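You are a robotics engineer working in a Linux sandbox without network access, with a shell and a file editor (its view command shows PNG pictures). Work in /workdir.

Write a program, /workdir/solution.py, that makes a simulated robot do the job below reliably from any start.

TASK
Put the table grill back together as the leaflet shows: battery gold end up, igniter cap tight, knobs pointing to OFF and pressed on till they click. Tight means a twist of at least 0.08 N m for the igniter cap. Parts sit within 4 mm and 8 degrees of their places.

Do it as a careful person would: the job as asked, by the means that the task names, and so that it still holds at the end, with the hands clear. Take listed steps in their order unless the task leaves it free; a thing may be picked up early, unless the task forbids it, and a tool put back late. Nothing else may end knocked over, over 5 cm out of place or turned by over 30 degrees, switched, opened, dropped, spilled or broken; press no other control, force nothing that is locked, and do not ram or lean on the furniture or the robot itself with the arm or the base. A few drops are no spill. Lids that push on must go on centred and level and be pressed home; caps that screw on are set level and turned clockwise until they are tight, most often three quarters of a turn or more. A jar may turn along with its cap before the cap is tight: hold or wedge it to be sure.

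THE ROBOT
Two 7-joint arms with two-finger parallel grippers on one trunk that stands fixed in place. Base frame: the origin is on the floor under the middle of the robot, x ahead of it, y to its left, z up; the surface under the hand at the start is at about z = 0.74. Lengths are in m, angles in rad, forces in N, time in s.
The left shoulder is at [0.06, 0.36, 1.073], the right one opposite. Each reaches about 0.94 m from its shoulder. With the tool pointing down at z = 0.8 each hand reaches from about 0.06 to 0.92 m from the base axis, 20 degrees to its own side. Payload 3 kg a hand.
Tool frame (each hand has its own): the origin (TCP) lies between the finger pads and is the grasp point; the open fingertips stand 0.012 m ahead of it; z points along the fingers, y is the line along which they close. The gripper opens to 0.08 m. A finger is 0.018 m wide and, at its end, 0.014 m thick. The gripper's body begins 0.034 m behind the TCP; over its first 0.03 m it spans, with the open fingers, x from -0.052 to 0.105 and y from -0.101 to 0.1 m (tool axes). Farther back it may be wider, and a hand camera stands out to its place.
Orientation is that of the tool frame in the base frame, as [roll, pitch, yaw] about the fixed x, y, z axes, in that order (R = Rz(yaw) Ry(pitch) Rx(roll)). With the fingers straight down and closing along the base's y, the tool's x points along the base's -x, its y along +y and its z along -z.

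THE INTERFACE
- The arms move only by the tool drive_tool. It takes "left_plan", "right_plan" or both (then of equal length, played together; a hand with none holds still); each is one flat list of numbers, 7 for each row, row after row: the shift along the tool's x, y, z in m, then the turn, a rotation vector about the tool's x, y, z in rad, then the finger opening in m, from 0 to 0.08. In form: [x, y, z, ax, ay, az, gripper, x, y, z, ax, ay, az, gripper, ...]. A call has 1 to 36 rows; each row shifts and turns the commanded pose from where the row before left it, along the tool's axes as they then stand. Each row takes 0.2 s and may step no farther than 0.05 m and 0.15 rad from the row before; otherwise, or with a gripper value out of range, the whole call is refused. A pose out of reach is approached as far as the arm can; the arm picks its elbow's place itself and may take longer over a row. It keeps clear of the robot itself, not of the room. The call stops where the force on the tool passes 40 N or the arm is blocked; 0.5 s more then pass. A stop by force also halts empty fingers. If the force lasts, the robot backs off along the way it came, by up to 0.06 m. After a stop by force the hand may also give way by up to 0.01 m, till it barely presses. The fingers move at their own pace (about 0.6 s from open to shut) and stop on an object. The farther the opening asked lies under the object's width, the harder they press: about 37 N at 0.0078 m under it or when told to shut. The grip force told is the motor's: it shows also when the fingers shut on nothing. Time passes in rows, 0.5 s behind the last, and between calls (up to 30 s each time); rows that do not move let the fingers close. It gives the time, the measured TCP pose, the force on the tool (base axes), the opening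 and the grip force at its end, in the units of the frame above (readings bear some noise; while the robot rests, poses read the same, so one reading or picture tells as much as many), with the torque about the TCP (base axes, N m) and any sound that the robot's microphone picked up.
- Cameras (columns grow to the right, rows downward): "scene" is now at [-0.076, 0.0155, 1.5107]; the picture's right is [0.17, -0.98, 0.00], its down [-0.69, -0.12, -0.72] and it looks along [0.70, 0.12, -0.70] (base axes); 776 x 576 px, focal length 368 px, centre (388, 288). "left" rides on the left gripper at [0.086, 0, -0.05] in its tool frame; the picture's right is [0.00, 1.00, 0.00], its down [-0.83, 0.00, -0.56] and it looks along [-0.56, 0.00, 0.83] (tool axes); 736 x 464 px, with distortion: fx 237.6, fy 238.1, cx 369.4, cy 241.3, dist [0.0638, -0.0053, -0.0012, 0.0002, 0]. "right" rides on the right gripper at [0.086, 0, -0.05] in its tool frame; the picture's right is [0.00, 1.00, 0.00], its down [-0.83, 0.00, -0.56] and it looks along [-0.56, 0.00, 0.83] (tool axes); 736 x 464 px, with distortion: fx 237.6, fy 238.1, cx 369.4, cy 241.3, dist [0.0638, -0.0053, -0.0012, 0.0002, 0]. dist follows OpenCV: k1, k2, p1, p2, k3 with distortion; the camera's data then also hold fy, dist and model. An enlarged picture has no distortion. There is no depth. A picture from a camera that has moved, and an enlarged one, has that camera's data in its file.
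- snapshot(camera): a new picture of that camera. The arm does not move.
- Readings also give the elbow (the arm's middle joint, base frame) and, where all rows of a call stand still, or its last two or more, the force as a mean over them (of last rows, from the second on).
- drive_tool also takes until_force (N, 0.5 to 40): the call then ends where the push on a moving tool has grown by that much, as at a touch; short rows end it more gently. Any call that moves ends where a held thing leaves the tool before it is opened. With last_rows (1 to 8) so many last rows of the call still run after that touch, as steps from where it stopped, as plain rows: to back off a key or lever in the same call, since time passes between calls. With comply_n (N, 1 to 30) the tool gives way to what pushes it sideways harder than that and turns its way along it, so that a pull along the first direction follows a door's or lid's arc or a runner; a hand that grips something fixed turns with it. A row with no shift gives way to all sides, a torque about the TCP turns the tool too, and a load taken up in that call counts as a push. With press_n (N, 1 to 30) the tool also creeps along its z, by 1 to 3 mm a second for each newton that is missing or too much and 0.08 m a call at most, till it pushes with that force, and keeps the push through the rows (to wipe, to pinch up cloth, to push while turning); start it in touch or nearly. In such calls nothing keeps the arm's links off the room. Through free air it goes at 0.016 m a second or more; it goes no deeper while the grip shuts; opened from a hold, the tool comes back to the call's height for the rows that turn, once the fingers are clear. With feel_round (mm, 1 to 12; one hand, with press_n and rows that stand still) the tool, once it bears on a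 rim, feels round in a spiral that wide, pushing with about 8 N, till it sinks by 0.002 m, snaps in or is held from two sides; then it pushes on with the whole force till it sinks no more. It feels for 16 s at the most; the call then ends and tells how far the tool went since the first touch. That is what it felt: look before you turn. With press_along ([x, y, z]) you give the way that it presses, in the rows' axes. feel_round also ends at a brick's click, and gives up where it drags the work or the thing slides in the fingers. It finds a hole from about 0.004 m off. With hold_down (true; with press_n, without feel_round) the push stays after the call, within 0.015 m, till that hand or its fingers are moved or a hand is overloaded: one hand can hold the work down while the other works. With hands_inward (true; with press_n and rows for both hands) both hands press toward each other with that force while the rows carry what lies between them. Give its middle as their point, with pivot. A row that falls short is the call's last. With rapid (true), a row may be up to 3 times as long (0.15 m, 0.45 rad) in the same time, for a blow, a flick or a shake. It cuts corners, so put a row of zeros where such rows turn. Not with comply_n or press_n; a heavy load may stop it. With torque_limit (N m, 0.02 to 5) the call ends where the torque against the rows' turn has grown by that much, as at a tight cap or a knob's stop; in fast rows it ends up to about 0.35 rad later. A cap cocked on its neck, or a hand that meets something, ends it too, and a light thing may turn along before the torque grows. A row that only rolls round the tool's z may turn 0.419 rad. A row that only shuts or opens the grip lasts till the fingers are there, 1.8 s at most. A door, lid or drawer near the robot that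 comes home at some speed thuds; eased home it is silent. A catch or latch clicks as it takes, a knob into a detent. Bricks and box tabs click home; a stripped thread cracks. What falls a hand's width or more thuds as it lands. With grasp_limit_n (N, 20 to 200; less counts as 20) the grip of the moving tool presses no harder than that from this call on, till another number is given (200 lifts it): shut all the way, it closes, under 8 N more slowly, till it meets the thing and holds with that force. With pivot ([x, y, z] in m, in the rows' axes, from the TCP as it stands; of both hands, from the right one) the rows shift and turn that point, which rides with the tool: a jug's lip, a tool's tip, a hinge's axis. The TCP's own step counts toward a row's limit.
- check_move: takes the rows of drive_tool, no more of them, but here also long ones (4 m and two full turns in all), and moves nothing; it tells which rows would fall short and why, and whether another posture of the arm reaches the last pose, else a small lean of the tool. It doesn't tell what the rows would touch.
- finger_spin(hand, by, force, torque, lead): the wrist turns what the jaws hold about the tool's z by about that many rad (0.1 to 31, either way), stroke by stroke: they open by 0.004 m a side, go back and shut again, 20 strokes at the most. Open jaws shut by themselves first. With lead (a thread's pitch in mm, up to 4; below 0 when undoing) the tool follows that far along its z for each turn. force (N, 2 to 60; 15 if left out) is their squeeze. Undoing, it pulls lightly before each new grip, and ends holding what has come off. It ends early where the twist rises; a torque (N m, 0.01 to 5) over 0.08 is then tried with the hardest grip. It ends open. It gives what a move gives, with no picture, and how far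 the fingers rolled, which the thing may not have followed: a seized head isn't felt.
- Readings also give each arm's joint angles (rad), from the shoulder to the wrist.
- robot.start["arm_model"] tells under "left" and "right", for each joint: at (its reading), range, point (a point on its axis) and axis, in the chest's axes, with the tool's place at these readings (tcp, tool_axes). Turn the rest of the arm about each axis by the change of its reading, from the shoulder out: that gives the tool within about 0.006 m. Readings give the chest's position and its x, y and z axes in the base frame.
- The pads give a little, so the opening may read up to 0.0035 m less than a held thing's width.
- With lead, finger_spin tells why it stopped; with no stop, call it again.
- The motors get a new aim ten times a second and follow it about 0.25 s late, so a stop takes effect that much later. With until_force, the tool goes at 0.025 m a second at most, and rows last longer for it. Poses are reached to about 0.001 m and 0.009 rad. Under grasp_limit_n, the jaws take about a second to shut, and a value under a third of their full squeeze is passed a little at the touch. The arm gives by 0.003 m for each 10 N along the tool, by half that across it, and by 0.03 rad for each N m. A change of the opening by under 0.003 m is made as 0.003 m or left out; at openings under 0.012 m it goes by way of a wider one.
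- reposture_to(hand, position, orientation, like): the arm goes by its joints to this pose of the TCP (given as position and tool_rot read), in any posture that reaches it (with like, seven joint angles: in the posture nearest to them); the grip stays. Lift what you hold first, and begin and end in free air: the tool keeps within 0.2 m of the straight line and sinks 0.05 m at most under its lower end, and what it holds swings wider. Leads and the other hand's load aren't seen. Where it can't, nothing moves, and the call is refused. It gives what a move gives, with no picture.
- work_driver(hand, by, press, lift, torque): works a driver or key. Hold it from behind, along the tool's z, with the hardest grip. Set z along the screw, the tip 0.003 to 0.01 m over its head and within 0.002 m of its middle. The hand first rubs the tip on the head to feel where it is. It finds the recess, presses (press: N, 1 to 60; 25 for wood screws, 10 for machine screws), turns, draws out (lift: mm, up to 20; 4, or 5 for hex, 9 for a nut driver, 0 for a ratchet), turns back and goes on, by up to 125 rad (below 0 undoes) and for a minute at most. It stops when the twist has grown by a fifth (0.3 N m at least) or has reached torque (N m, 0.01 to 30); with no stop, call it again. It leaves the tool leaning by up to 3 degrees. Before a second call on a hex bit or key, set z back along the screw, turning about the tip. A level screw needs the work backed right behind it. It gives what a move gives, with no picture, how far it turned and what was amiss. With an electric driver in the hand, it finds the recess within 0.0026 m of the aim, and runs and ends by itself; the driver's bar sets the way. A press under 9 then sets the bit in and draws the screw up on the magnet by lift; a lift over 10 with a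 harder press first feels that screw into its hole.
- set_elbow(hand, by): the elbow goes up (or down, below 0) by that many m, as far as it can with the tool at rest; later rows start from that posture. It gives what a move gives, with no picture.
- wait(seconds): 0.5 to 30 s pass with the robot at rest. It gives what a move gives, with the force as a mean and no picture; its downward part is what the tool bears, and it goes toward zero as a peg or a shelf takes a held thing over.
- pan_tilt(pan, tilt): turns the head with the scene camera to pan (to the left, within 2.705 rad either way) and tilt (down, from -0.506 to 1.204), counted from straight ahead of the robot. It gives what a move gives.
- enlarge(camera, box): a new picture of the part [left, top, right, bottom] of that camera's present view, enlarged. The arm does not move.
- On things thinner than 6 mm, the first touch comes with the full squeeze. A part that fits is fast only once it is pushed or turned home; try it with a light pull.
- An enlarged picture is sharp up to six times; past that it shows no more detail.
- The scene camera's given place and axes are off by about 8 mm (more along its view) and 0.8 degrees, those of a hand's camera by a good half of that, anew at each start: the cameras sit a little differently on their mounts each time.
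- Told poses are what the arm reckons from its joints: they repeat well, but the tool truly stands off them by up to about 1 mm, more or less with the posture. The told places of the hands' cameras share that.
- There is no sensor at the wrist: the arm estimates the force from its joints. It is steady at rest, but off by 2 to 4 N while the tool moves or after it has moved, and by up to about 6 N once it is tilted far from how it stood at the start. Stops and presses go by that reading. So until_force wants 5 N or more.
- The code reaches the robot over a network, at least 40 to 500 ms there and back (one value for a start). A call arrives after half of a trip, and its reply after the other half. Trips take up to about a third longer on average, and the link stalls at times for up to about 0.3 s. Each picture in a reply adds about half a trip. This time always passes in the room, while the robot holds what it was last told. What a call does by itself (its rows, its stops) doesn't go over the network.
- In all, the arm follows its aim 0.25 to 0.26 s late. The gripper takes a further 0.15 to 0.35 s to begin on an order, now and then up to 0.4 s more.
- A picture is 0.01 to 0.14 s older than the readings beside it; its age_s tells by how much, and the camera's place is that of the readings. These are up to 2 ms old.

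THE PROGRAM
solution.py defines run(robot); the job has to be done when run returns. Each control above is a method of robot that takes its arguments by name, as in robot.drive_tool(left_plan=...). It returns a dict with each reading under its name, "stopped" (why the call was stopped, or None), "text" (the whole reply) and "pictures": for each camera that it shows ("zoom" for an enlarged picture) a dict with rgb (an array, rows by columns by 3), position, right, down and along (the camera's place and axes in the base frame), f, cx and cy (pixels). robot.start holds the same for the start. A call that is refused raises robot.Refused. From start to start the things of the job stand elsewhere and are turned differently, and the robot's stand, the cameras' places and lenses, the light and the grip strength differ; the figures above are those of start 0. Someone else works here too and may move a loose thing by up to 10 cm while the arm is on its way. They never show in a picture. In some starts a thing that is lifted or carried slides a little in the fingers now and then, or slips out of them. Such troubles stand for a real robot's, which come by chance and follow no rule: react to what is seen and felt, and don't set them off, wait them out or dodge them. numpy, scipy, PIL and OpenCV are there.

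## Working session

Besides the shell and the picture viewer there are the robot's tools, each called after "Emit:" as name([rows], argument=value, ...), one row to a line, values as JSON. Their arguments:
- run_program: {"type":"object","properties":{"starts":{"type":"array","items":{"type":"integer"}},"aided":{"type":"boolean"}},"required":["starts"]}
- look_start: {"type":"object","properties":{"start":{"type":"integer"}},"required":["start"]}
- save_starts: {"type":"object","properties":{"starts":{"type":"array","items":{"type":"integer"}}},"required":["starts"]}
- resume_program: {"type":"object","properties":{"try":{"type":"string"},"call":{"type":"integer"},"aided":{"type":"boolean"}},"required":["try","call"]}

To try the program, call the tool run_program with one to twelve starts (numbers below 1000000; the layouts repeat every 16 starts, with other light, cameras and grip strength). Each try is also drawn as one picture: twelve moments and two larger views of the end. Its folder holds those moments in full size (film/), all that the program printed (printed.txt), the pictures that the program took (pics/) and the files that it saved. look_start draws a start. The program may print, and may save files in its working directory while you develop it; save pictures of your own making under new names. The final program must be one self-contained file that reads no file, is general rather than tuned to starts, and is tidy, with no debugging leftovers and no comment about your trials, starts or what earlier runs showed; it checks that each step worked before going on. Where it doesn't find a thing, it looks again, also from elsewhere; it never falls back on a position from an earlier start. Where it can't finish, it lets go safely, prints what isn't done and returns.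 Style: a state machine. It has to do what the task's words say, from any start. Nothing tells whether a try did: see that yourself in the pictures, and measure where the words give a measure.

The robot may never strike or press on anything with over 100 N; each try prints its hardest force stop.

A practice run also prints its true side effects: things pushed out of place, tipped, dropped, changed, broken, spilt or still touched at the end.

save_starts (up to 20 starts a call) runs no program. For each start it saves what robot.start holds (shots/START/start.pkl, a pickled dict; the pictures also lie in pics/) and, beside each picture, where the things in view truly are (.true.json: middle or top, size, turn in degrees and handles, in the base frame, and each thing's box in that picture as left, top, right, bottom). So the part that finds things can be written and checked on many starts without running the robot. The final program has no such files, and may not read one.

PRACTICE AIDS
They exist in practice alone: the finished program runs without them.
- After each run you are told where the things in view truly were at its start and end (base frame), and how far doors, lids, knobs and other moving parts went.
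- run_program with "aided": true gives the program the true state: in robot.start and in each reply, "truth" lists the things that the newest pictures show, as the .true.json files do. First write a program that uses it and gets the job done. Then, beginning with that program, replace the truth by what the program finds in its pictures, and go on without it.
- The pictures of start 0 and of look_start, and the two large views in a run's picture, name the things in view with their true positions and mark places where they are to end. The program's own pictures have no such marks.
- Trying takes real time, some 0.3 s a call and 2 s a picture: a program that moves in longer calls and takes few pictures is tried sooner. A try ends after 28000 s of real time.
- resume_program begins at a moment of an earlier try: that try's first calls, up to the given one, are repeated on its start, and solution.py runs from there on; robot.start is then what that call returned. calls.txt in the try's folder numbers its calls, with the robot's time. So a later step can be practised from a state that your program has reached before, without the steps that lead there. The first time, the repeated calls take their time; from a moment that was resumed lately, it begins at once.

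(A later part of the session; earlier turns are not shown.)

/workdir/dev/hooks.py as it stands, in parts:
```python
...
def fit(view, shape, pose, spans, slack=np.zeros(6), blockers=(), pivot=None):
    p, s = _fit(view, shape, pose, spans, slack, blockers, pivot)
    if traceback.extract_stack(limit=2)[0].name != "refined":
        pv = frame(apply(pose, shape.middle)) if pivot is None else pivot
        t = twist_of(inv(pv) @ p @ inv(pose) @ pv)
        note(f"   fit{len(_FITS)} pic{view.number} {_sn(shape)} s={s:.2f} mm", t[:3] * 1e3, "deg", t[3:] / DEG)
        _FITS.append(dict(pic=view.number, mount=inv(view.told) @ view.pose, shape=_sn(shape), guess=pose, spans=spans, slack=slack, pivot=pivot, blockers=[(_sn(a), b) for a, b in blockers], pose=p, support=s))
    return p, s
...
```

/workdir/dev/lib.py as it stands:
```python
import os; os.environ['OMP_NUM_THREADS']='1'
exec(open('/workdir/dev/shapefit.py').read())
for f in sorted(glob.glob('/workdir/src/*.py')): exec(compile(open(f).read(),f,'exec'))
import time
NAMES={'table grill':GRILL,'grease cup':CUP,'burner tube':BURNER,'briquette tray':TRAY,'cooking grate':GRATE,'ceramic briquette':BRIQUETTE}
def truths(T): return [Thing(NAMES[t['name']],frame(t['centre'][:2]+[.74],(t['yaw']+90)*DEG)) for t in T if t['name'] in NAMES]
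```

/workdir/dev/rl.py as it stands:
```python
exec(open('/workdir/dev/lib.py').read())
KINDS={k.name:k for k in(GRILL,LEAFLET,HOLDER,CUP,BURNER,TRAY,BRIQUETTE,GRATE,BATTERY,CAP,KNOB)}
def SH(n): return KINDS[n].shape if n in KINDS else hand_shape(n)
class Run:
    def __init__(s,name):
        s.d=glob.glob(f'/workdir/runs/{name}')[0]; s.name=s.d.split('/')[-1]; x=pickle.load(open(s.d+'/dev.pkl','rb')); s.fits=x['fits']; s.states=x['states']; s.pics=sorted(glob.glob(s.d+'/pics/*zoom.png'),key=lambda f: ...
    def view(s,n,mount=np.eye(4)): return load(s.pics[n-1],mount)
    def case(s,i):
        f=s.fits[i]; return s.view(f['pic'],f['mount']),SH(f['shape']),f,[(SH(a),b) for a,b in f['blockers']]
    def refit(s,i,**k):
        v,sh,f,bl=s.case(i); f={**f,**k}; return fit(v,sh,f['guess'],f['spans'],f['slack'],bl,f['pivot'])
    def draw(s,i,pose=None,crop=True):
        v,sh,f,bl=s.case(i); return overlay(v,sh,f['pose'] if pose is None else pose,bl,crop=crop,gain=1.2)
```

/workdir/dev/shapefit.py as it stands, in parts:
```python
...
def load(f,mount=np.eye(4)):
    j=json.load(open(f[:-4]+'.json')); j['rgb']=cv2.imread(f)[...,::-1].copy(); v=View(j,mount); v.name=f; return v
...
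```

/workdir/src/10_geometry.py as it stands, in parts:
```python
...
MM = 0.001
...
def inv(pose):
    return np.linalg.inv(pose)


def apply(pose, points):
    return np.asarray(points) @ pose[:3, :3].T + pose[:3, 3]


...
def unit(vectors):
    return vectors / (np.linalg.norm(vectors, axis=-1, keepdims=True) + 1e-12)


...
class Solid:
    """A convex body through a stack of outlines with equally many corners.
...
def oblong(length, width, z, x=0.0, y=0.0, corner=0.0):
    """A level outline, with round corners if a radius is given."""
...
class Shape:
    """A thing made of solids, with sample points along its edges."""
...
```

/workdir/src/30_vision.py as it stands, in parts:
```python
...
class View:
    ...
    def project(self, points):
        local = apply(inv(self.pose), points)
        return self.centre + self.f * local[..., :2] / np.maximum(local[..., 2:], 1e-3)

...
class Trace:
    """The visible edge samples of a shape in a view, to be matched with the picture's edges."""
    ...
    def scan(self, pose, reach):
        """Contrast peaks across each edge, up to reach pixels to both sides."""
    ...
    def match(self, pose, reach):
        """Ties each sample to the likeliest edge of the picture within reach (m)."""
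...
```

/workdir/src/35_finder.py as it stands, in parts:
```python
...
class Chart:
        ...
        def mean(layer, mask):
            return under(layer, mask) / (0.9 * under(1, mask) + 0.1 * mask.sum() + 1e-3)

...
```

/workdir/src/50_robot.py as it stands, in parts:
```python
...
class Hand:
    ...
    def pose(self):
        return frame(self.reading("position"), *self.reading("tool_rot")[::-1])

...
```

```bash
cd /workdir && cat > dev/t_err.py <<'E'
"""errors of the logged fits against the truth (aided runs)"""
exec(open('/workdir/dev/rl.py').read())
import re,collections
np.set_printoptions(precision=1,suppress=True,linewidth=200)
E=collections.defaultdict(list)
for d in sorted(glob.glob(f'/workdir/runs/{sys.argv[1]}')):
    if d.endswith('013_start3'): continue
    x=pickle.load(open(d+'/dev.pkl','rb')); T=x['truth']; st={}
    for l in open(d+'/log.txt'):
        if m:=re.match(r'([A-Z_]+) after',l): s=m[1]; n=0
        if m:=re.match(r' +fit(\d+)',l): n+=1; st[int(m[1])]=s[:3]+('+' if n>1 and s=='APPROACH' else '')
    for i,f in enumerate(x['fits']):
        k=KINDS.get(f['shape']); c=[t for t in T.get(f['pic'],[]) if NAMES[t['name']] is k]
        if not c or f['support']<.6: continue
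        p=apply(f['pose'],k.shape.middle); q=apply(f['guess'],k.shape.middle); t=min(c,key=lambda t:np.linalg.norm(p-t['centre'])); e=(p-t['centre'])*1e3; e0=(q-t['centre'])*1e3
        if np.linalg.norm(e)>30: continue
        E[k.name,st[i]].append(e)
        if st[i]!='APP+' and np.linalg.norm(e)>2.6 or st[i]=='CAR' and np.linalg.norm(e0)>2.6: print(d[-7:],i,k.name,st[i],f"{f['support']:.2f}",'err',e,'guess err',e0,t['tilt'])
for k,v in sorted(E.items()):
    if k[1] in('APP','CAR','CHE','AIM'): print(k,len(v),np.mean(v,0),np.std(v,0))
E
python3 dev/t_err.py '013*'
```

```text
_start0 1 grill CAL 0.80 err [ 0.2 -1.5  5.8] guess err [-22.   -7.9   5.5] 0
_start0 2 grill CAL 0.90 err [-0.8 -0.6  5.5] guess err [-0.2 -1.2  5.6] 0
_start0 3 grill CAL 0.87 err [-0.8  0.2  5.8] guess err [-0.4 -0.8  5.5] 0
_start0 5 grill CAL 0.87 err [-0.5 -0.5  5.4] guess err [-0.4 -0.5  5.7] 0
_start0 6 grill CAL 0.91 err [-0.4 -0.8  5.6] guess err [-0.5 -0.2  5.5] 0
_start0 7 grill CAL 0.79 err [ 0.5 -1.9  5.9] guess err [-0.3 -0.9  5.6] 0
_start0 8 grill CAL 0.88 err [  0.6  -3.2 -17.4] guess err [-0.2 -0.5  5.7] 0
_start0 9 grill SUR 0.88 err [-0.2 -0.6  5.7] guess err [-0.2 -0.5  5.7] 0
_start0 22 grill AIM 0.91 err [-0.  -0.5  5.9] guess err [-0.2 -0.6  5.7] 0
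_start0 27 grill AIM 0.85 err [-0.2 -0.8  5.6] guess err [-0.  -0.5  5.9] 0
_start0 32 grill AIM 0.79 err [-0.2 -0.7  5.6] guess err [-0.2 -0.8  5.6] 0
_start0 36 grill AIM 0.77 err [-0.2 -0.7  5.6] guess err [-0.2 -0.7  5.6] 0
_start0 40 grill AIM 0.80 err [-0.2 -0.6  5.6] guess err [-0.2 -0.7  5.6] 0
_start0 49 grill AIM 0.80 err [-0.1 -1.   5.5] guess err [-0.2 -0.6  5.6] 0
_start0 55 grill AIM 0.83 err [-0.1 -0.4  5.4] guess err [-0.1 -1.   5.5] 0
_start0 63 grill AIM 0.84 err [-0.4 -0.6  5.6] guess err [-0.1 -0.4  5.4] 0
_start0 68 grill AIM 0.84 err [-0.4 -0.4  5.9] guess err [-0.4 -0.6  5.6] 0
_start0 74 grill AIM 0.92 err [-0.5 -0.5  5.8] guess err [-0.4 -0.4  5.9] 0
_start0 79 grill AIM 0.84 err [-0.1 -0.6  5.6] guess err [-0.5 -0.5  5.8] 0
_start0 88 grill AIM 0.74 err [-0.  -0.5  5.7] guess err [-0.1 -0.6  5.6] 0
_start0 96 grill AIM 0.68 err [-0.1 -0.3  5.5] guess err [-0.  -0.5  5.7] 0
_start0 101 grill AIM 0.64 err [ 0.2 -0.8  5.6] guess err [-0.1 -0.3  5.5] 0
_start0 108 grill AIM 0.73 err [ 0.4 -0.3  5.6] guess err [ 0.2 -0.8  5.6] 0
_start0 114 grill AIM 0.83 err [-0.2 -1.   5.6] guess err [ 0.4 -0.3  5.6] 0
_start0 124 grill AIM 0.87 err [-0.5 -0.5  5.3] guess err [-0.2 -1.   5.6] 0
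_start0 129 grill AIM 0.86 err [ 0.4 -0.6  5.6] guess err [ 0.5 -0.5  5.3] 0
_start0 133 grill AIM 0.93 err [ 0.9 -0.1  5.7] guess err [ 0.4 -0.6  5.6] 0
_start1 1 grill CAL 0.87 err [-0.2 -1.4  5.3] guess err [-14.  -17.1   5.5] 0
_start1 2 grill CAL 0.91 err [-0.2 -0.7  5.1] guess err [-0.3 -1.5  5.3] 0
_start1 3 grill CAL 0.87 err [-0.5  0.   5.6] guess err [-0.4 -0.6  5.2] 0
_start1 5 grill CAL 0.91 err [-0.9  0.2  5.5] guess err [-0.3 -0.7  5.4] 0
_start1 6 grill CAL 0.87 err [-1.3 -0.5  5.3] guess err [-1.1  0.3  5.4] 0
_start1 7 grill CAL 0.87 err [-0.1 -1.6  5.9] guess err [-0.9 -0.9  5.4] 0
_start1 8 grill CAL 0.85 err [-12.7 -17.4   3.5] guess err [-0.7 -0.6  5.6] 0
_start1 9 grill SUR 0.85 err [-0.8 -0.6  5.6] guess err [-0.7 -0.6  5.6] 0
_start1 14 grease cup CAR 0.92 err [ 2.1  0.7 -1.6] guess err [-0.8  1.   0.5] 0
_start1 18 grill AIM 0.86 err [-0.1 -0.5  5.2] guess err [-0.8 -0.6  5.6] 0
_start1 22 grill AIM 0.82 err [-0.2 -1.   5.4] guess err [-0.1 -0.5  5.2] 0
_start1 26 grill AIM 0.80 err [-0.4 -0.6  5.1] guess err [-0.2 -1.   5.4] 0
_start1 31 grill AIM 0.81 err [ 0.1 -0.4  5.4] guess err [-0.4 -0.6  5.1] 0
_start1 35 grill AIM 0.86 err [-0.  -0.6  5.6] guess err [ 0.1 -0.4  5.4] 0
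_start1 40 grill AIM 0.81 err [ 0.1 -0.6  5.4] guess err [-0.  -0.6  5.6] 0
_start1 48 grill AIM 0.86 err [ 0.1 -0.4  5.4] guess err [ 0.1 -0.6  5.4] 0
_start1 54 grill AIM 0.86 err [-0.3 -1.   5.3] guess err [ 0.1 -0.4  5.4] 0
_start1 62 grill AIM 0.84 err [-0.2 -0.8  5.2] guess err [-0.3 -1.   5.3] 0
_start1 72 grill AIM 0.73 err [ 0.1 -0.8  5.2] guess err [-0.2 -0.8  5.2] 0
_start1 81 grill AIM 0.80 err [-0.1 -1.   5.4] guess err [ 0.1 -0.8  5.2] 0
_start1 90 grill AIM 0.82 err [-0.1 -0.6  5.2] guess err [-0.1 -1.   5.4] 0
_start1 97 grill AIM 0.80 err [-0.  -0.5  5.5] guess err [-0.1 -0.6  5.2] 0
_start1 102 grill AIM 0.69 err [ 0.3 -1.   5.3] guess err [-0.  -0.5  5.5] 0
_start1 109 grill AIM 0.70 err [ 0.1 -1.4  5. ] guess err [ 0.3 -1.   5.3] 0
_start1 114 grill AIM 0.85 err [-0.6 -0.9  5.6] guess err [ 0.1 -1.4  5. ] 0
_start1 124 grill AIM 0.88 err [-0.3 -0.7  5.2] guess err [-0.6 -0.9  5.6] 0
_start1 129 grill AIM 0.83 err [-0.6 -0.6  5.4] guess err [-0.3 -0.7  5.2] 0
_start1 133 grill SUR 0.75 err [-0.6 -0.3  5.4] guess err [-0.6 -0.6  5.4] 0
_start1 139 grill AIM 0.86 err [-0.4 -0.9  5. ] guess err [-0.6 -0.3  5.4] 0
start10 1 grill CAL 0.86 err [ 0.4 -0.9  5.5] guess err [-13.4  13.    5.5] 0
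start10 2 grill CAL 0.90 err [0.5 0.6 5.2] guess err [ 0.3 -0.   5.3] 0
start10 3 grill CAL 0.87 err [0.1 0.8 5.6] guess err [0.4 0.6 5.3] 0
start10 5 grill CAL 0.92 err [-0.7 -0.   5.7] guess err [0.3 0.8 5.4] 0
start10 6 grill CAL 0.90 err [-1.4 -0.3  5.1] guess err [-1.   0.6  5.6] 0
start10 7 grill CAL 0.82 err [-0.4 -1.9  5.9] guess err [-0.8 -0.8  5.4] 0
start10 8 grill CAL 0.88 err [-12.4  12.    3.3] guess err [-0.7 -0.8  5.6] 0
start10 9 grill SUR 0.86 err [-0.7 -0.8  5.6] guess err [-0.7 -0.8  5.6] 0
start10 19 grill AIM 0.83 err [0.6 0.2 4.8] guess err [-0.7 -0.8  5.6] 0
start10 25 grill AIM 0.83 err [-0.   0.2  4.8] guess err [0.6 0.2 4.8] 0
start10 30 grill AIM 0.81 err [0.4 0.5 5.1] guess err [-0.   0.2  4.8] 0
start10 34 grill AIM 0.82 err [0.1 0.2 5.1] guess err [0.4 0.5 5.1] 0
start10 38 grill AIM 0.81 err [0.3 0.  5.3] guess err [0.1 0.2 5.1] 0
start10 45 grill AIM 0.83 err [ 0.3 -0.   5.1] guess err [0.3 0.  5.3] 0
start10 53 grill AIM 0.77 err [0.7 0.6 5.4] guess err [ 0.3 -0.   5.1] 0
start10 60 grill AIM 0.84 err [0.2 0.4 5.2] guess err [0.7 0.6 5.4] 0
start10 66 grill AIM 0.77 err [0.2 0.4 5. ] guess err [0.2 0.4 5.2] 0
start10 71 grill AIM 0.82 err [0.1 0.8 5.1] guess err [0.2 0.4 5. ] 0
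start10 77 grill AIM 0.93 err [-0.6 -0.4  5.4] guess err [0.1 0.8 5.1] 0
start10 85 grill AIM 0.74 err [0.6 0.6 5.1] guess err [-0.6 -0.4  5.4] 0
start10 88 grill SUR 0.85 err [-0.  -0.6  5.1] guess err [0.6 0.6 5.1] 0
start10 89 grill SUR 0.85 err [ 0.  -0.5  5.1] guess err [-0.  -0.6  5.1] 0
start10 90 grill SUR 0.84 err [-0.  -0.6  5.1] guess err [ 0.  -0.5  5.1] 0
start10 91 grill SUR 0.85 err [ 0.  -0.5  5.1] guess err [-0.  -0.6  5.1] 0
start11 1 grill CAL 0.82 err [ 0.8 -0.9  5.7] guess err [22.5  3.3  5.5] 0
start11 2 grill CAL 0.81 err [ 0.9 -0.9  5.4] guess err [ 0.7 -0.5  5.6] 0
start11 3 grill CAL 0.80 err [-0.5 -0.7  5.5] guess err [ 0.7 -0.7  5.5] 0
start11 5 grill CAL 0.87 err [-0.7  0.6  5.1] guess err [ 0.4 -0.3  5.5] 0
start11 6 grill CAL 0.88 err [-0.4  0.3  5. ] guess err [0.  0.6 5.5] 0
start11 7 grill CAL 0.88 err [-0.3 -0.8  5.4] guess err [-0.1  0.3  5.3] 0
start11 8 grill CAL 0.89 err [ 7.1  2.1 21.2] guess err [-0.  -0.3  5.4] 0
start11 9 grill SUR 0.87 err [-0.  -0.4  5.4] guess err [-0.  -0.3  5.4] 0
start11 22 grill AIM 0.82 err [ 0.1 -0.   5.1] guess err [-0.  -0.4  5.4] 0
start11 27 grill AIM 0.76 err [ 1.1 -0.6  4.9] guess err [ 0.1 -0.   5.1] 0
start11 31 grill AIM 0.78 err [1.1 0.  4.9] guess err [ 1.1 -0.6  4.9] 0
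start11 34 grill SUR 0.86 err [ 0.7 -0.2  4.9] guess err [1.1 0.  4.9] 0
start11 35 grill SUR 0.86 err [ 0.6 -0.3  4.9] guess err [ 0.7 -0.2  4.9] 0
start11 36 grill SUR 0.86 err [ 0.6 -0.3  4.9] guess err [ 0.6 -0.3  4.9] 0
start11 37 grill SUR 0.86 err [ 0.6 -0.3  4.9] guess err [ 0.6 -0.3  4.9] 0
start12 1 grill CAL 0.82 err [-0.3 -0.6  5.7] guess err [-7.1  0.4  5.5] 0
start12 2 grill CAL 0.83 err [ 0.4 -0.4  5.8] guess err [ 0.  -0.5  5.9] 0
start12 3 grill CAL 0.83 err [ 0.4 -0.1  5.8] guess err [ 0.1 -0.4  5.8] 0
start12 5 grill CAL 0.82 err [ 0.7 -1.2  5.3] guess err [ 0.2 -0.7  5.8] 0
start12 6 grill CAL 0.85 err [-0.2 -0.6  5.2] guess err [ 0.1 -0.3  5. ] 0
start12 7 grill CAL 0.85 err [ 0.1 -0.9  5.2] guess err [ 0.1 -0.7  5.1] 0
start12 8 grill CAL 0.86 err [-8.9 -1.1  6.3] guess err [ 0.1 -0.8  5.2] 0
start12 9 grill SUR 0.86 err [ 0.1 -0.7  5.2] guess err [ 0.1 -0.8  5.2] 0
start12 11 grease cup CAR 0.96 err [ 8.6  0.4 -3.1] guess err [0.1 0.7 0.3] 0
start12 12 grease cup CHE 0.96 err [ 3.   0.6 -3.8] guess err [ 7.1  0.1 -0.2] 0
start12 13 grease cup APP 0.96 err [ 2.5  0.6 -4. ] guess err [ 3.   0.6 -3.8] 0
start12 14 grease cup CAR 0.96 err [ 5.7 -1.  -3.4] guess err [ 2.  -0.3 -4.1] 0
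start12 15 grill AIM 0.88 err [ 0.4 -0.8  5.5] guess err [ 0.1 -0.7  5.2] 0
start12 16 grease cup CHE 0.93 err [ 5.  -1.2 -6.1] guess err [ 5.4 -1.4 -3.2] 4
start12 21 grill AIM 0.84 err [ 0.6 -0.7  5.7] guess err [ 0.4 -0.8  5.5] 0
start12 26 grill AIM 0.85 err [ 0.2 -0.6  5.8] guess err [ 0.6 -0.7  5.7] 0
start12 31 grill AIM 0.85 err [ 0.6 -0.8  5.9] guess err [ 0.2 -0.6  5.8] 0
start12 34 grill SUR 0.85 err [-0.5 -0.9  5.9] guess err [ 0.6 -0.8  5.9] 0
start12 37 grill AIM 0.94 err [ 0.1 -0.5  6. ] guess err [-0.5 -0.9  5.9] 0
start12 47 grill AIM 0.87 err [ 0.6 -0.9  5.8] guess err [ 0.1 -0.5  6. ] 0
start12 57 grill AIM 0.85 err [ 0.8 -0.5  5.7] guess err [ 0.6 -0.9  5.8] 0
start12 64 grill AIM 0.93 err [ 0.6 -0.   5.3] guess err [ 0.8 -0.5  5.7] 0
start12 75 grill AIM 0.86 err [ 0.2 -0.5  5.8] guess err [ 0.6 -0.   5.3] 0
start12 80 grill SUR 0.85 err [-0.6 -0.8  5.8] guess err [ 0.2 -0.5  5.8] 0
start12 87 grill AIM 0.81 err [ 0.2 -0.8  5.6] guess err [-0.6 -0.8  5.8] 0
start12 96 grill AIM 0.80 err [ 0.6 -0.8  5.8] guess err [ 0.2 -0.8  5.6] 0
start12 107 grill AIM 0.86 err [ 0.3 -0.5  5.8] guess err [ 0.6 -0.8  5.8] 0
start12 110 grill SUR 0.86 err [-0.5 -0.8  5.8] guess err [ 0.3 -0.5  5.8] 0
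start12 111 grill SUR 0.86 err [-0.5 -0.8  5.8] guess err [-0.5 -0.8  5.8] 0
start13 1 grill CAL 0.91 err [-0.3 -0.8  5.6] guess err [-6.6 -5.8  5.5] 0
start13 2 grill CAL 0.90 err [-1.2  0.4  5.1] guess err [-0.7 -0.6  5.4] 0
start13 3 grill CAL 0.83 err [-0.6  1.7  5.6] guess err [-1.   0.7  5.2] 0
start13 5 grill CAL 0.84 err [-0.4  0.   4.6] guess err [-0.7  0.8  5.5] 0
start13 6 grill CAL 0.91 err [0.3 0.7 5.2] guess err [-0.1  0.1  4.9] 0
start13 7 grill CAL 0.84 err [-1.   1.8  5.4] guess err [-0.2  0.9  5. ] 0
start13 8 grill CAL 0.92 err [-0.8 -4.  -0.9] guess err [-0.5  0.9  4.9] 0
start13 9 grill SUR 0.90 err [-0.5  0.8  4.9] guess err [-0.5  0.9  4.9] 0
start13 10 grill SUR 0.90 err [-0.5  0.8  4.9] guess err [-0.5  0.8  4.9] 0
start13 16 grill AIM 0.91 err [-0.4  0.3  5.3] guess err [-0.5  0.8  4.9] 0
start13 22 grill AIM 0.86 err [-0.7 -0.2  5.6] guess err [-0.4  0.3  5.3] 0
start13 23 burner CHE 0.84 err [-1.9 -0.   1.9] guess err [1.1 0.  0.5] 0
start13 24 grill SUR 0.89 err [-1.3  0.8  5.6] guess err [-0.7 -0.2  5.6] 0
start13 25 grill SUR 0.88 err [-1.2  0.8  5.6] guess err [-1.3  0.8  5.6] 0
start13 26 grill SUR 0.88 err [-1.2  0.8  5.6] guess err [-1.2  0.8  5.6] 0
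_start2 1 grill CAL 0.86 err [0.6 1.1 4.8] guess err [6.5 3.9 5.5] 0
_start2 2 grill CAL 0.86 err [ 1.4 -0.2  4.9] guess err [1.2 0.9 5. ] 0
_start2 3 grill CAL 0.89 err [ 0.2 -0.3  4.6] guess err [1.3 0.1 4.9] 0
_start2 5 grill CAL 0.90 err [ 0.8 -1.2  5.4] guess err [0.9 0.3 4.9] 0
_start2 6 grill CAL 0.87 err [ 0.9 -1.   5.6] guess err [ 0.9 -1.1  5.4] 0
_start2 7 grill CAL 0.82 err [ 1.  -1.1  6.1] guess err [ 0.9 -1.1  5.5] 0
_start2 8 grill CAL 0.91 err [ 1.9  3.  10.7] guess err [ 0.9 -1.   5.7] 0
_start2 9 grill SUR 0.88 err [ 1.  -1.1  5.7] guess err [ 0.9 -1.   5.7] 0
_start2 12 grease cup CAR 0.96 err [ 2.6 -1.2  0.4] guess err [ 2.7 -0.9  0.5] 0
_start2 13 grill AIM 0.86 err [ 1.6 -1.2  5.8] guess err [ 1.  -1.1  5.7] 0
_start2 20 grill AIM 0.77 err [1.6 0.2 4.9] guess err [ 1.6 -1.2  5.8] 0
_start2 25 grill AIM 0.81 err [1.7 0.7 4.4] guess err [1.6 0.2 4.9] 0
_start2 29 grill AIM 0.82 err [1.5 0.2 4.7] guess err [1.7 0.7 4.4] 0
_start2 31 grill SUR 0.88 err [ 2.1 -0.9  4.7] guess err [1.5 0.2 4.7] 0
_start2 34 grill AIM 0.75 err [1.6 0.4 4.7] guess err [ 2.1 -0.9  4.7] 0
_start2 39 grill AIM 0.70 err [0.3 0.6 5.1] guess err [1.6 0.4 4.7] 0
_start2 44 grill AIM 0.87 err [ 1.  -0.7  5.8] guess err [0.3 0.6 5.1] 0
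_start2 53 grill AIM 0.82 err [ 1.5 -0.8  5.7] guess err [ 1.  -0.7  5.8] 0
_start2 63 grill AIM 0.78 err [1.7 0.4 4.9] guess err [ 1.5 -0.8  5.7] 0
_start2 72 grill AIM 0.81 err [ 1.7 -0.   4.7] guess err [1.7 0.4 4.9] 0
_start2 83 grill AIM 0.68 err [0.6 0.8 5.1] guess err [ 1.7 -0.   4.7] 0
_start2 95 grill AIM 0.82 err [1.5 0.4 4.6] guess err [0.6 0.8 5.1] 0
_start2 103 grill AIM 0.88 err [1.3 0.6 4.4] guess err [1.5 0.4 4.6] 0
_start2 108 grill AIM 0.74 err [1.6 0.5 4.5] guess err [1.3 0.6 4.4] 0
_start2 114 grill AIM 0.69 err [ 1.8 -0.   4.7] guess err [1.6 0.5 4.5] 0
_start2 121 grill AIM 0.89 err [ 0.9 -0.7  5.6] guess err [ 1.8 -0.   4.7] 0
_start2 123 grill AIM 0.89 err [ 0.8 -0.9  5.7] guess err [ 0.9 -0.7  5.6] 0
_start2 125 grill AIM 0.92 err [ 0.6 -0.9  5.7] guess err [ 0.8 -0.9  5.7] 0
_start2 129 grill AIM 0.90 err [ 0.7 -1.   5.9] guess err [ 0.6 -0.9  5.7] 0
_start2 134 grill AIM 0.79 err [ 1.1 -1.3  5.2] guess err [ 0.7 -1.   5.9] 0
_start2 138 grill AIM 0.94 err [ 0.8 -0.5  5.4] guess err [ 1.1 -1.3  5.2] 0
_start5 1 grill CAL 0.84 err [ 0.5 -0.8  6.1] guess err [4.6 1.3 5.5] 0
_start5 2 grill CAL 0.90 err [ 0.  -0.5  5.2] guess err [ 0.4 -0.9  6.1] 0
_start5 3 grill CAL 0.89 err [0.1 1.  5.4] guess err [ 0.2 -0.3  5.6] 0
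_start5 5 grill CAL 0.86 err [ 0.6 -0.3  5.3] guess err [0.3 0.  5.6] 0
_start5 6 grill CAL 0.85 err [0.2 0.2 4.8] guess err [0.3 0.1 5.1] 0
_start5 7 grill CAL 0.77 err [0.  0.5 5.4] guess err [0.2 0.3 4.9] 0
_start5 8 grill CAL 0.87 err [-4.  -0.1 13.3] guess err [0.2 0.1 5.1] 0
_start5 9 grill SUR 0.87 err [0.2 0.  5.1] guess err [0.2 0.1 5.1] 0
_start5 13 grill AIM 0.92 err [ 1.7 -0.3  4.6] guess err [0.2 0.  5.1] 0
_start5 18 grill AIM 0.84 err [ 0.1 -0.4  5.6] guess err [ 1.7 -0.3  4.6] 0
_start5 23 grill AIM 0.84 err [ 0.4 -0.   5.3] guess err [ 0.1 -0.4  5.6] 0
_start5 27 grill AIM 0.73 err [0.9 0.2 5.4] guess err [ 0.4 -0.   5.3] 0
_start5 31 grill AIM 0.90 err [ 0.2 -0.4  5.4] guess err [0.9 0.2 5.4] 0
_start5 40 grill AIM 0.76 err [ 0.5 -0.4  5.8] guess err [ 0.2 -0.4  5.4] 0
_start5 45 grill AIM 0.86 err [ 0.5 -0.4  4.9] guess err [ 0.5 -0.4  5.8] 0
_start5 51 grill AIM 0.85 err [ 0.8 -0.3  5.4] guess err [ 0.5 -0.4  4.9] 0
_start5 59 grill AIM 0.85 err [ 0.  -0.3  5.2] guess err [ 0.8 -0.3  5.4] 0
_start5 69 grill AIM 0.85 err [ 0.7 -0.2  5.5] guess err [ 0.  -0.3  5.2] 0
_start5 79 grill AIM 0.77 err [ 0.1 -0.3  5.9] guess err [ 0.7 -0.2  5.5] 0
_start5 88 grill AIM 0.79 err [ 0.6 -0.2  5.4] guess err [ 0.1 -0.3  5.9] 0
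_start5 100 grill AIM 0.78 err [ 0.5 -0.2  5.3] guess err [ 0.6 -0.2  5.4] 0
_start5 107 grill AIM 0.69 err [ 0.3 -0.7  6.1] guess err [ 0.5 -0.2  5.3] 0
_start5 114 grill AIM 0.77 err [1.7 0.6 5.5] guess err [ 0.3 -0.7  6.1] 0
_start5 120 grill AIM 0.92 err [0.3 0.3 4.6] guess err [1.7 0.6 5.5] 0
_start5 125 grill AIM 0.84 err [0.2 0.3 4.8] guess err [0.3 0.3 4.6] 0
_start5 129 grill AIM 0.84 err [-0.1  0.1  4.7] guess err [0.2 0.3 4.8] 0
_start5 133 grill AIM 0.74 err [0.8 0.3 4.5] guess err [-0.1  0.1  4.7] 0
_start6 1 grill CAL 0.83 err [-1.   0.1  5.4] guess err [ 2.4 -7.3  5.5] 0
_start6 2 grill CAL 0.85 err [-1.1  0.7  4.8] guess err [-0.2 -0.3  5.7] 0
_start6 3 grill CAL 0.90 err [-0.6  2.3  5.5] guess err [-0.6  0.8  5.3] 0
_start6 5 grill CAL 0.86 err [ 1.3 -0.5  6. ] guess err [-0.4  1.4  5.5] 0
_start6 6 grill CAL 0.88 err [0.7 0.6 5.7] guess err [0.3 0.5 5.4] 0
_start6 7 grill CAL 0.80 err [0.1 0.7 5.9] guess err [0.3 0.3 5.5] 0
_start6 8 grill CAL 0.90 err [ 1.5 -7.6  6.5] guess err [0.2 0.5 5.6] 0
_start6 9 grill SUR 0.89 err [0.2 0.5 5.6] guess err [0.2 0.5 5.6] 0
_start6 17 grill AIM 0.94 err [-0.2  0.6  5.5] guess err [0.2 0.5 5.6] 0
_start6 22 grill SUR 0.88 err [0.4 0.5 5.5] guess err [-0.2  0.6  5.5] 0
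_start6 26 grill AIM 0.84 err [-0.1  0.6  5.1] guess err [0.4 0.5 5.5] 0
_start6 32 grill AIM 0.85 err [-1.1 -0.2  4.9] guess err [-0.1  0.6  5.1] 0
_start6 37 grill AIM 0.80 err [-1.3 -0.1  5. ] guess err [-1.1 -0.2  4.9] 0
_start6 41 grill AIM 0.79 err [-0.   0.4  5.1] guess err [-1.3 -0.1  5. ] 0
_start6 45 grill AIM 0.82 err [1.2 0.2 5.5] guess err [-0.   0.4  5.1] 0
_start6 51 grill AIM 0.67 err [-0.3  0.7  5.4] guess err [1.2 0.2 5.5] 0
_start6 64 grill AIM 0.72 err [-0.4  1.2  5.5] guess err [-0.3  0.7  5.4] 0
_start6 70 grill AIM 0.89 err [-0.2  0.6  5.4] guess err [-0.4  1.2  5.5] 0
_start6 80 grill AIM 0.87 err [ 0.7 -0.1  5.4] guess err [-0.2  0.6  5.4] 0
_start6 94 grill AIM 0.83 err [-0.1  0.6  5.3] guess err [ 0.7 -0.1  5.4] 0
_start6 97 briquette APP 0.90 err [-0.5  2.6 -0.6] guess err [-0.1  2.3 -0.7] 0
_start6 102 briquette CAR 0.87 err [ 1.4  0.8 -0.1] guess err [ 2.3  1.3 -0.9] 0
_start6 103 grill AIM 0.84 err [0.6 0.5 5.4] guess err [-0.1  0.6  5.3] 0
_start6 108 grill SUR 0.87 err [0.5 0.6 5.4] guess err [0.6 0.5 5.4] 0
_start6 111 grill SUR 0.86 err [0.5 0.6 5.4] guess err [0.5 0.6 5.4] 0
_start6 114 grill SUR 0.86 err [0.5 0.6 5.4] guess err [0.5 0.6 5.4] 0
_start8 1 grill CAL 0.87 err [-0.2 -0.1  5.8] guess err [-14.  -14.5   5.5] 0
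_start8 2 grill CAL 0.91 err [0.2 0.8 6.1] guess err [-0.1 -0.2  5.8] 0
_start8 3 grill CAL 0.89 err [0.3 2.  6.3] guess err [-0.3  1.2  5.8] 0
_start8 5 grill CAL 0.85 err [-0.9  1.   5.7] guess err [0.1 0.8 6. ] 0
_start8 6 grill CAL 0.88 err [-0.9  0.   5.1] guess err [-0.8  1.   5.8] 0
_start8 7 grill CAL 0.87 err [-0.1 -2.   5.9] guess err [-0.9  0.   5.4] 0
_start8 8 grill CAL 0.94 err [-14.2 -14.7   3.5] guess err [-0.4  0.1  5.7] 0
_start8 9 grill SUR 0.90 err [-0.4 -0.   5.7] guess err [-0.4  0.1  5.7] 0
_start8 10 grease cup APP 0.75 err [ 6.2 -0.3 -0.1] guess err [15.5 -0.9 -0.2] 0
_start8 16 grill AIM 0.86 err [-0.4 -0.   5.2] guess err [-0.4 -0.   5.7] 0
_start8 21 grill AIM 0.87 err [0.3 0.  6.2] guess err [-0.4 -0.   5.2] 0
_start8 25 grill AIM 0.87 err [0.5 0.3 6.2] guess err [0.3 0.  6.2] 0
_start8 29 grill AIM 0.86 err [0.3 0.4 6.1] guess err [0.5 0.3 6.2] 0
_start8 33 grill AIM 0.92 err [0.2 0.4 6. ] guess err [0.3 0.4 6.1] 0
_start8 41 grill AIM 0.82 err [ 0.5 -0.3  5.8] guess err [0.2 0.4 6. ] 0
_start8 48 grill AIM 0.89 err [ 1.5 -0.2  5.8] guess err [ 0.5 -0.3  5.8] 0
_start8 58 grill AIM 0.85 err [0.8 0.4 6. ] guess err [ 1.5 -0.2  5.8] 0
_start8 69 grill AIM 0.79 err [-0.9  0.1  5.7] guess err [0.8 0.4 6. ] 0
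_start8 78 briquette CAR 0.83 err [1.7 0.6 0.1] guess err [ 2.7  0.1 -0.2] 1
_start8 79 grill AIM 0.89 err [-0.   0.2  5.8] guess err [-0.9  0.1  5.7] 0
_start8 88 grill AIM 0.83 err [0.3 0.6 6. ] guess err [-0.   0.2  5.8] 0
_start8 97 grill AIM 0.78 err [0.6 0.6 5.9] guess err [0.3 0.6 6. ] 0
_start8 102 grill SUR 0.87 err [-0.6  0.1  5.9] guess err [0.6 0.6 5.9] 0
_start8 105 grill SUR 0.87 err [-0.7  0.1  5.9] guess err [-0.6  0.1  5.9] 0
_start8 113 grill AIM 0.82 err [0.3 0.3 6.1] guess err [-0.7  0.1  5.9] 0
_start8 118 grill AIM 0.69 err [-0.1  0.4  5.9] guess err [0.3 0.3 6.1] 0
_start8 124 grill AIM 0.79 err [0.9 0.4 5.7] guess err [-0.1  0.4  5.9] 0
_start8 129 grill AIM 0.88 err [-0.9  0.3  5.2] guess err [0.9 0.4 5.7] 0
_start8 134 grill AIM 0.77 err [-0.7 -0.5  5.3] guess err [-0.9  0.3  5.2] 0
_start8 138 grill AIM 0.78 err [-1.  -0.1  5.4] guess err [-0.7 -0.5  5.3] 0
_start8 142 grill AIM 0.78 err [-1.   0.   5.4] guess err [-1.  -0.1  5.4] 0
_start9 1 grill CAL 0.86 err [-1.7  0.8  5.2] guess err [-0.2  0.5  5.5] 0
_start9 2 grill CAL 0.92 err [-0.6  0.4  4.8] guess err [-0.9 -0.2  5.6] 0
_start9 3 grill CAL 0.90 err [-0.   1.4  5.2] guess err [-0.5  0.1  5.3] 0
_start9 5 grill CAL 0.86 err [-0.3  1.5  5.4] guess err [-0.   0.8  5.4] 0
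_start9 6 grill CAL 0.88 err [-0.7  0.7  4.9] guess err [-0.2  1.3  5.4] 0
_start9 7 grill CAL 0.77 err [ 0.1 -0.8  5.3] guess err [-0.2  0.5  5.2] 0
_start9 8 grill CAL 0.90 err [-0.9 -0.2  5.5] guess err [-0.1  0.6  5.3] 0
_start9 9 grill SUR 0.86 err [-0.1  0.6  5.3] guess err [-0.1  0.6  5.3] 0
_start9 20 grill AIM 0.90 err [-0.1  0.9  5.1] guess err [-0.1  0.6  5.3] 0
_start9 25 grill AIM 0.86 err [-0.4  0.9  5. ] guess err [-0.1  0.9  5.1] 0
_start9 30 grill AIM 0.83 err [-0.   1.2  5.1] guess err [-0.4  0.9  5. ] 0
_start9 35 grill AIM 0.80 err [0.2 0.9 4.9] guess err [-0.   1.2  5.1] 0
_start9 39 grill AIM 0.80 err [0.4 0.9 5.3] guess err [0.2 0.9 4.9] 0
_start9 44 grill SUR 0.86 err [-0.1  0.7  5.3] guess err [0.4 0.9 5.3] 0
_start9 49 grill AIM 0.82 err [-0.   0.4  5.3] guess err [-0.1  0.7  5.3] 0
_start9 56 grill AIM 0.83 err [-0.4  0.8  5.5] guess err [-0.   0.4  5.3] 0
_start9 62 grill AIM 0.78 err [-0.1  1.1  5.5] guess err [-0.4  0.8  5.5] 0
_start9 72 grill AIM 0.86 err [-0.1  0.9  5. ] guess err [-0.1  1.1  5.5] 0
_start9 77 grill AIM 0.90 err [0.1 0.4 5.1] guess err [-0.1  0.9  5. ] 0
_start9 86 grill AIM 0.80 err [-0.   0.8  5.4] guess err [0.1 0.4 5.1] 0
_start9 95 grill AIM 0.76 err [0.1 1.  5.2] guess err [-0.   0.8  5.4] 0
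_start9 100 grill SUR 0.83 err [0.  0.7 5.2] guess err [0.1 1.  5.2] 0
_start9 103 grill SUR 0.83 err [-0.   0.6  5.2] guess err [0.  0.7 5.2] 0
_start9 106 grill SUR 0.84 err [0.  0.7 5.2] guess err [-0.   0.6  5.2] 0
('briquette', 'APP') 118 [ 0.3  0.1 -0.6] [0.6 0.7 0.2]
('briquette', 'CAR') 98 [ 0.5  0.1 -0.4] [0.8 0.6 0.5]
('briquette', 'CHE') 98 [ 0.5  0.1 -0.7] [0.7 0.6 0.4]
('burner', 'APP') 22 [0.1 0.1 0.2] [0.6 0.5 0.1]
('burner', 'CAR') 21 [ 0.5 -0.1 -0.6] [0.5 0.6 0.5]
('burner', 'CHE') 20 [-0.   0.1  0.2] [0.8 0.3 0.6]
('grate', 'APP') 16 [ 0.   0.3 -0.7] [0.7 0.4 0.3]
('grate', 'CAR') 13 [ 0.5  0.1 -0.7] [0.3 0.4 0.7]
('grate', 'CHE') 10 [ 0.3  0.1 -0.9] [0.5 0.4 0.6]
('grease cup', 'APP') 19 [ 0.2  0.1 -0.3] [1.6 0.5 0.9]
('grease cup', 'CAR') 18 [ 1.   0.1 -0.6] [2.4 0.6 1.1]
('grease cup', 'CHE') 18 [ 0.4  0.1 -1. ] [1.4 0.5 1.5]
('grill', 'AIM') 150 [ 0.3 -0.1  5.4] [0.6 0.6 0.4]
('tray', 'AIM') 68 [ 0.1 -0.1 -0.5] [0.7 0.6 0.4]
('tray', 'APP') 18 [-0.1  0.2 -0.5] [0.6 0.6 0.4]
('tray', 'CAR') 18 [ 0.5  0.  -0.8] [0.7 0.4 0.5]
('tray', 'CHE') 18 [ 0.3  0.  -0.6] [0.6 0.5 0.4]
```

```bash
cd /workdir && sed -i "s/if not c or f\['support'\]<.6: continue/if not c or f['support']<.6 or k is GRILL: continue/" dev/t_err.py && cat > dev/t_cup.py <<'E'
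exec(open('/workdir/dev/rl.py').read())
np.set_printoptions(precision=2,suppress=True,linewidth=200)
H={k:np.zeros(17) for k in ('side','near','far','bottom')}; N=dict.fromkeys(H,0)
ALL=Shape([Solid([oblong(89.7,35.8,z,corner=4.4) for z in (0,21.6)])])
for d in sorted(glob.glob('/workdir/runs/013*')):
    if d.endswith(('start3','start12')): continue
    R=Run(d.split('/')[-1])
    for i,f in enumerate(R.fits):
        if f['shape']!='grease cup' or f['support']<.93: continue
        v,sh,f,bl=R.case(i); t=Trace(v,ALL,f['pose'],bl)
        t.scan(f['pose'],20); P=t.points
        out=np.where((np.abs(P[:,1])>.0178)[:,None],P*[0,1,0],P*[1,0,0]); out=unit(out); out[P[:,2]<1e-4]=[0,0,-1]
        k=((v.project(apply(f['pose'],P+out*MM))-t.pixels)*t.normal).sum(1)
        eye=apply(inv(f['pose']),v.pose[:3,3])
        for j in range(len(P)):
            if 1e-4<P[j,2]<.0215 or (abs(P[j,0])>.040 and abs(P[j,1])>.013) or abs(k[j])<1: continue
            n='bottom' if P[j,2]<1e-4 else 'side' if abs(P[j,1])>.0178 else 'near' if P[j,0]*eye[0]>0 else 'far'
            H[n]+=np.histogram(t.fine[j]/k[j],np.arange(-3.125,1.2,.25),weights=t.peaks[j])[0]; N[n]+=1
print(np.arange(-3,1.1,.25))
for n in H: print(n,N[n],H[n]/N[n])
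E
python3 dev/t_cup.py
```

```text
[-3.   -2.75 -2.5  -2.25 -2.   -1.75 -1.5  -1.25 -1.   -0.75 -0.5  -0.25  0.    0.25  0.5   0.75  1.  ]
side 4027 [0.06 0.05 0.03 0.02 0.01 0.03 0.21 0.51 0.13 0.   0.01 0.06 0.89 0.04 0.   0.04 0.07]
near 613 [0.03 0.01 0.01 0.   0.04 0.06 0.18 0.2  0.24 0.07 0.02 0.02 0.91 0.01 0.   0.07 0.02]
far 594 [0.07 0.05 0.14 0.09 0.22 0.2  0.07 0.01 0.02 0.   0.01 0.03 0.61 0.3  0.04 0.   0.  ]
bottom 446 [0.02 0.01 0.05 0.14 0.13 0.18 0.23 0.16 0.   0.02 0.04 0.03 0.06 0.09 0.09 0.14 0.08]
```

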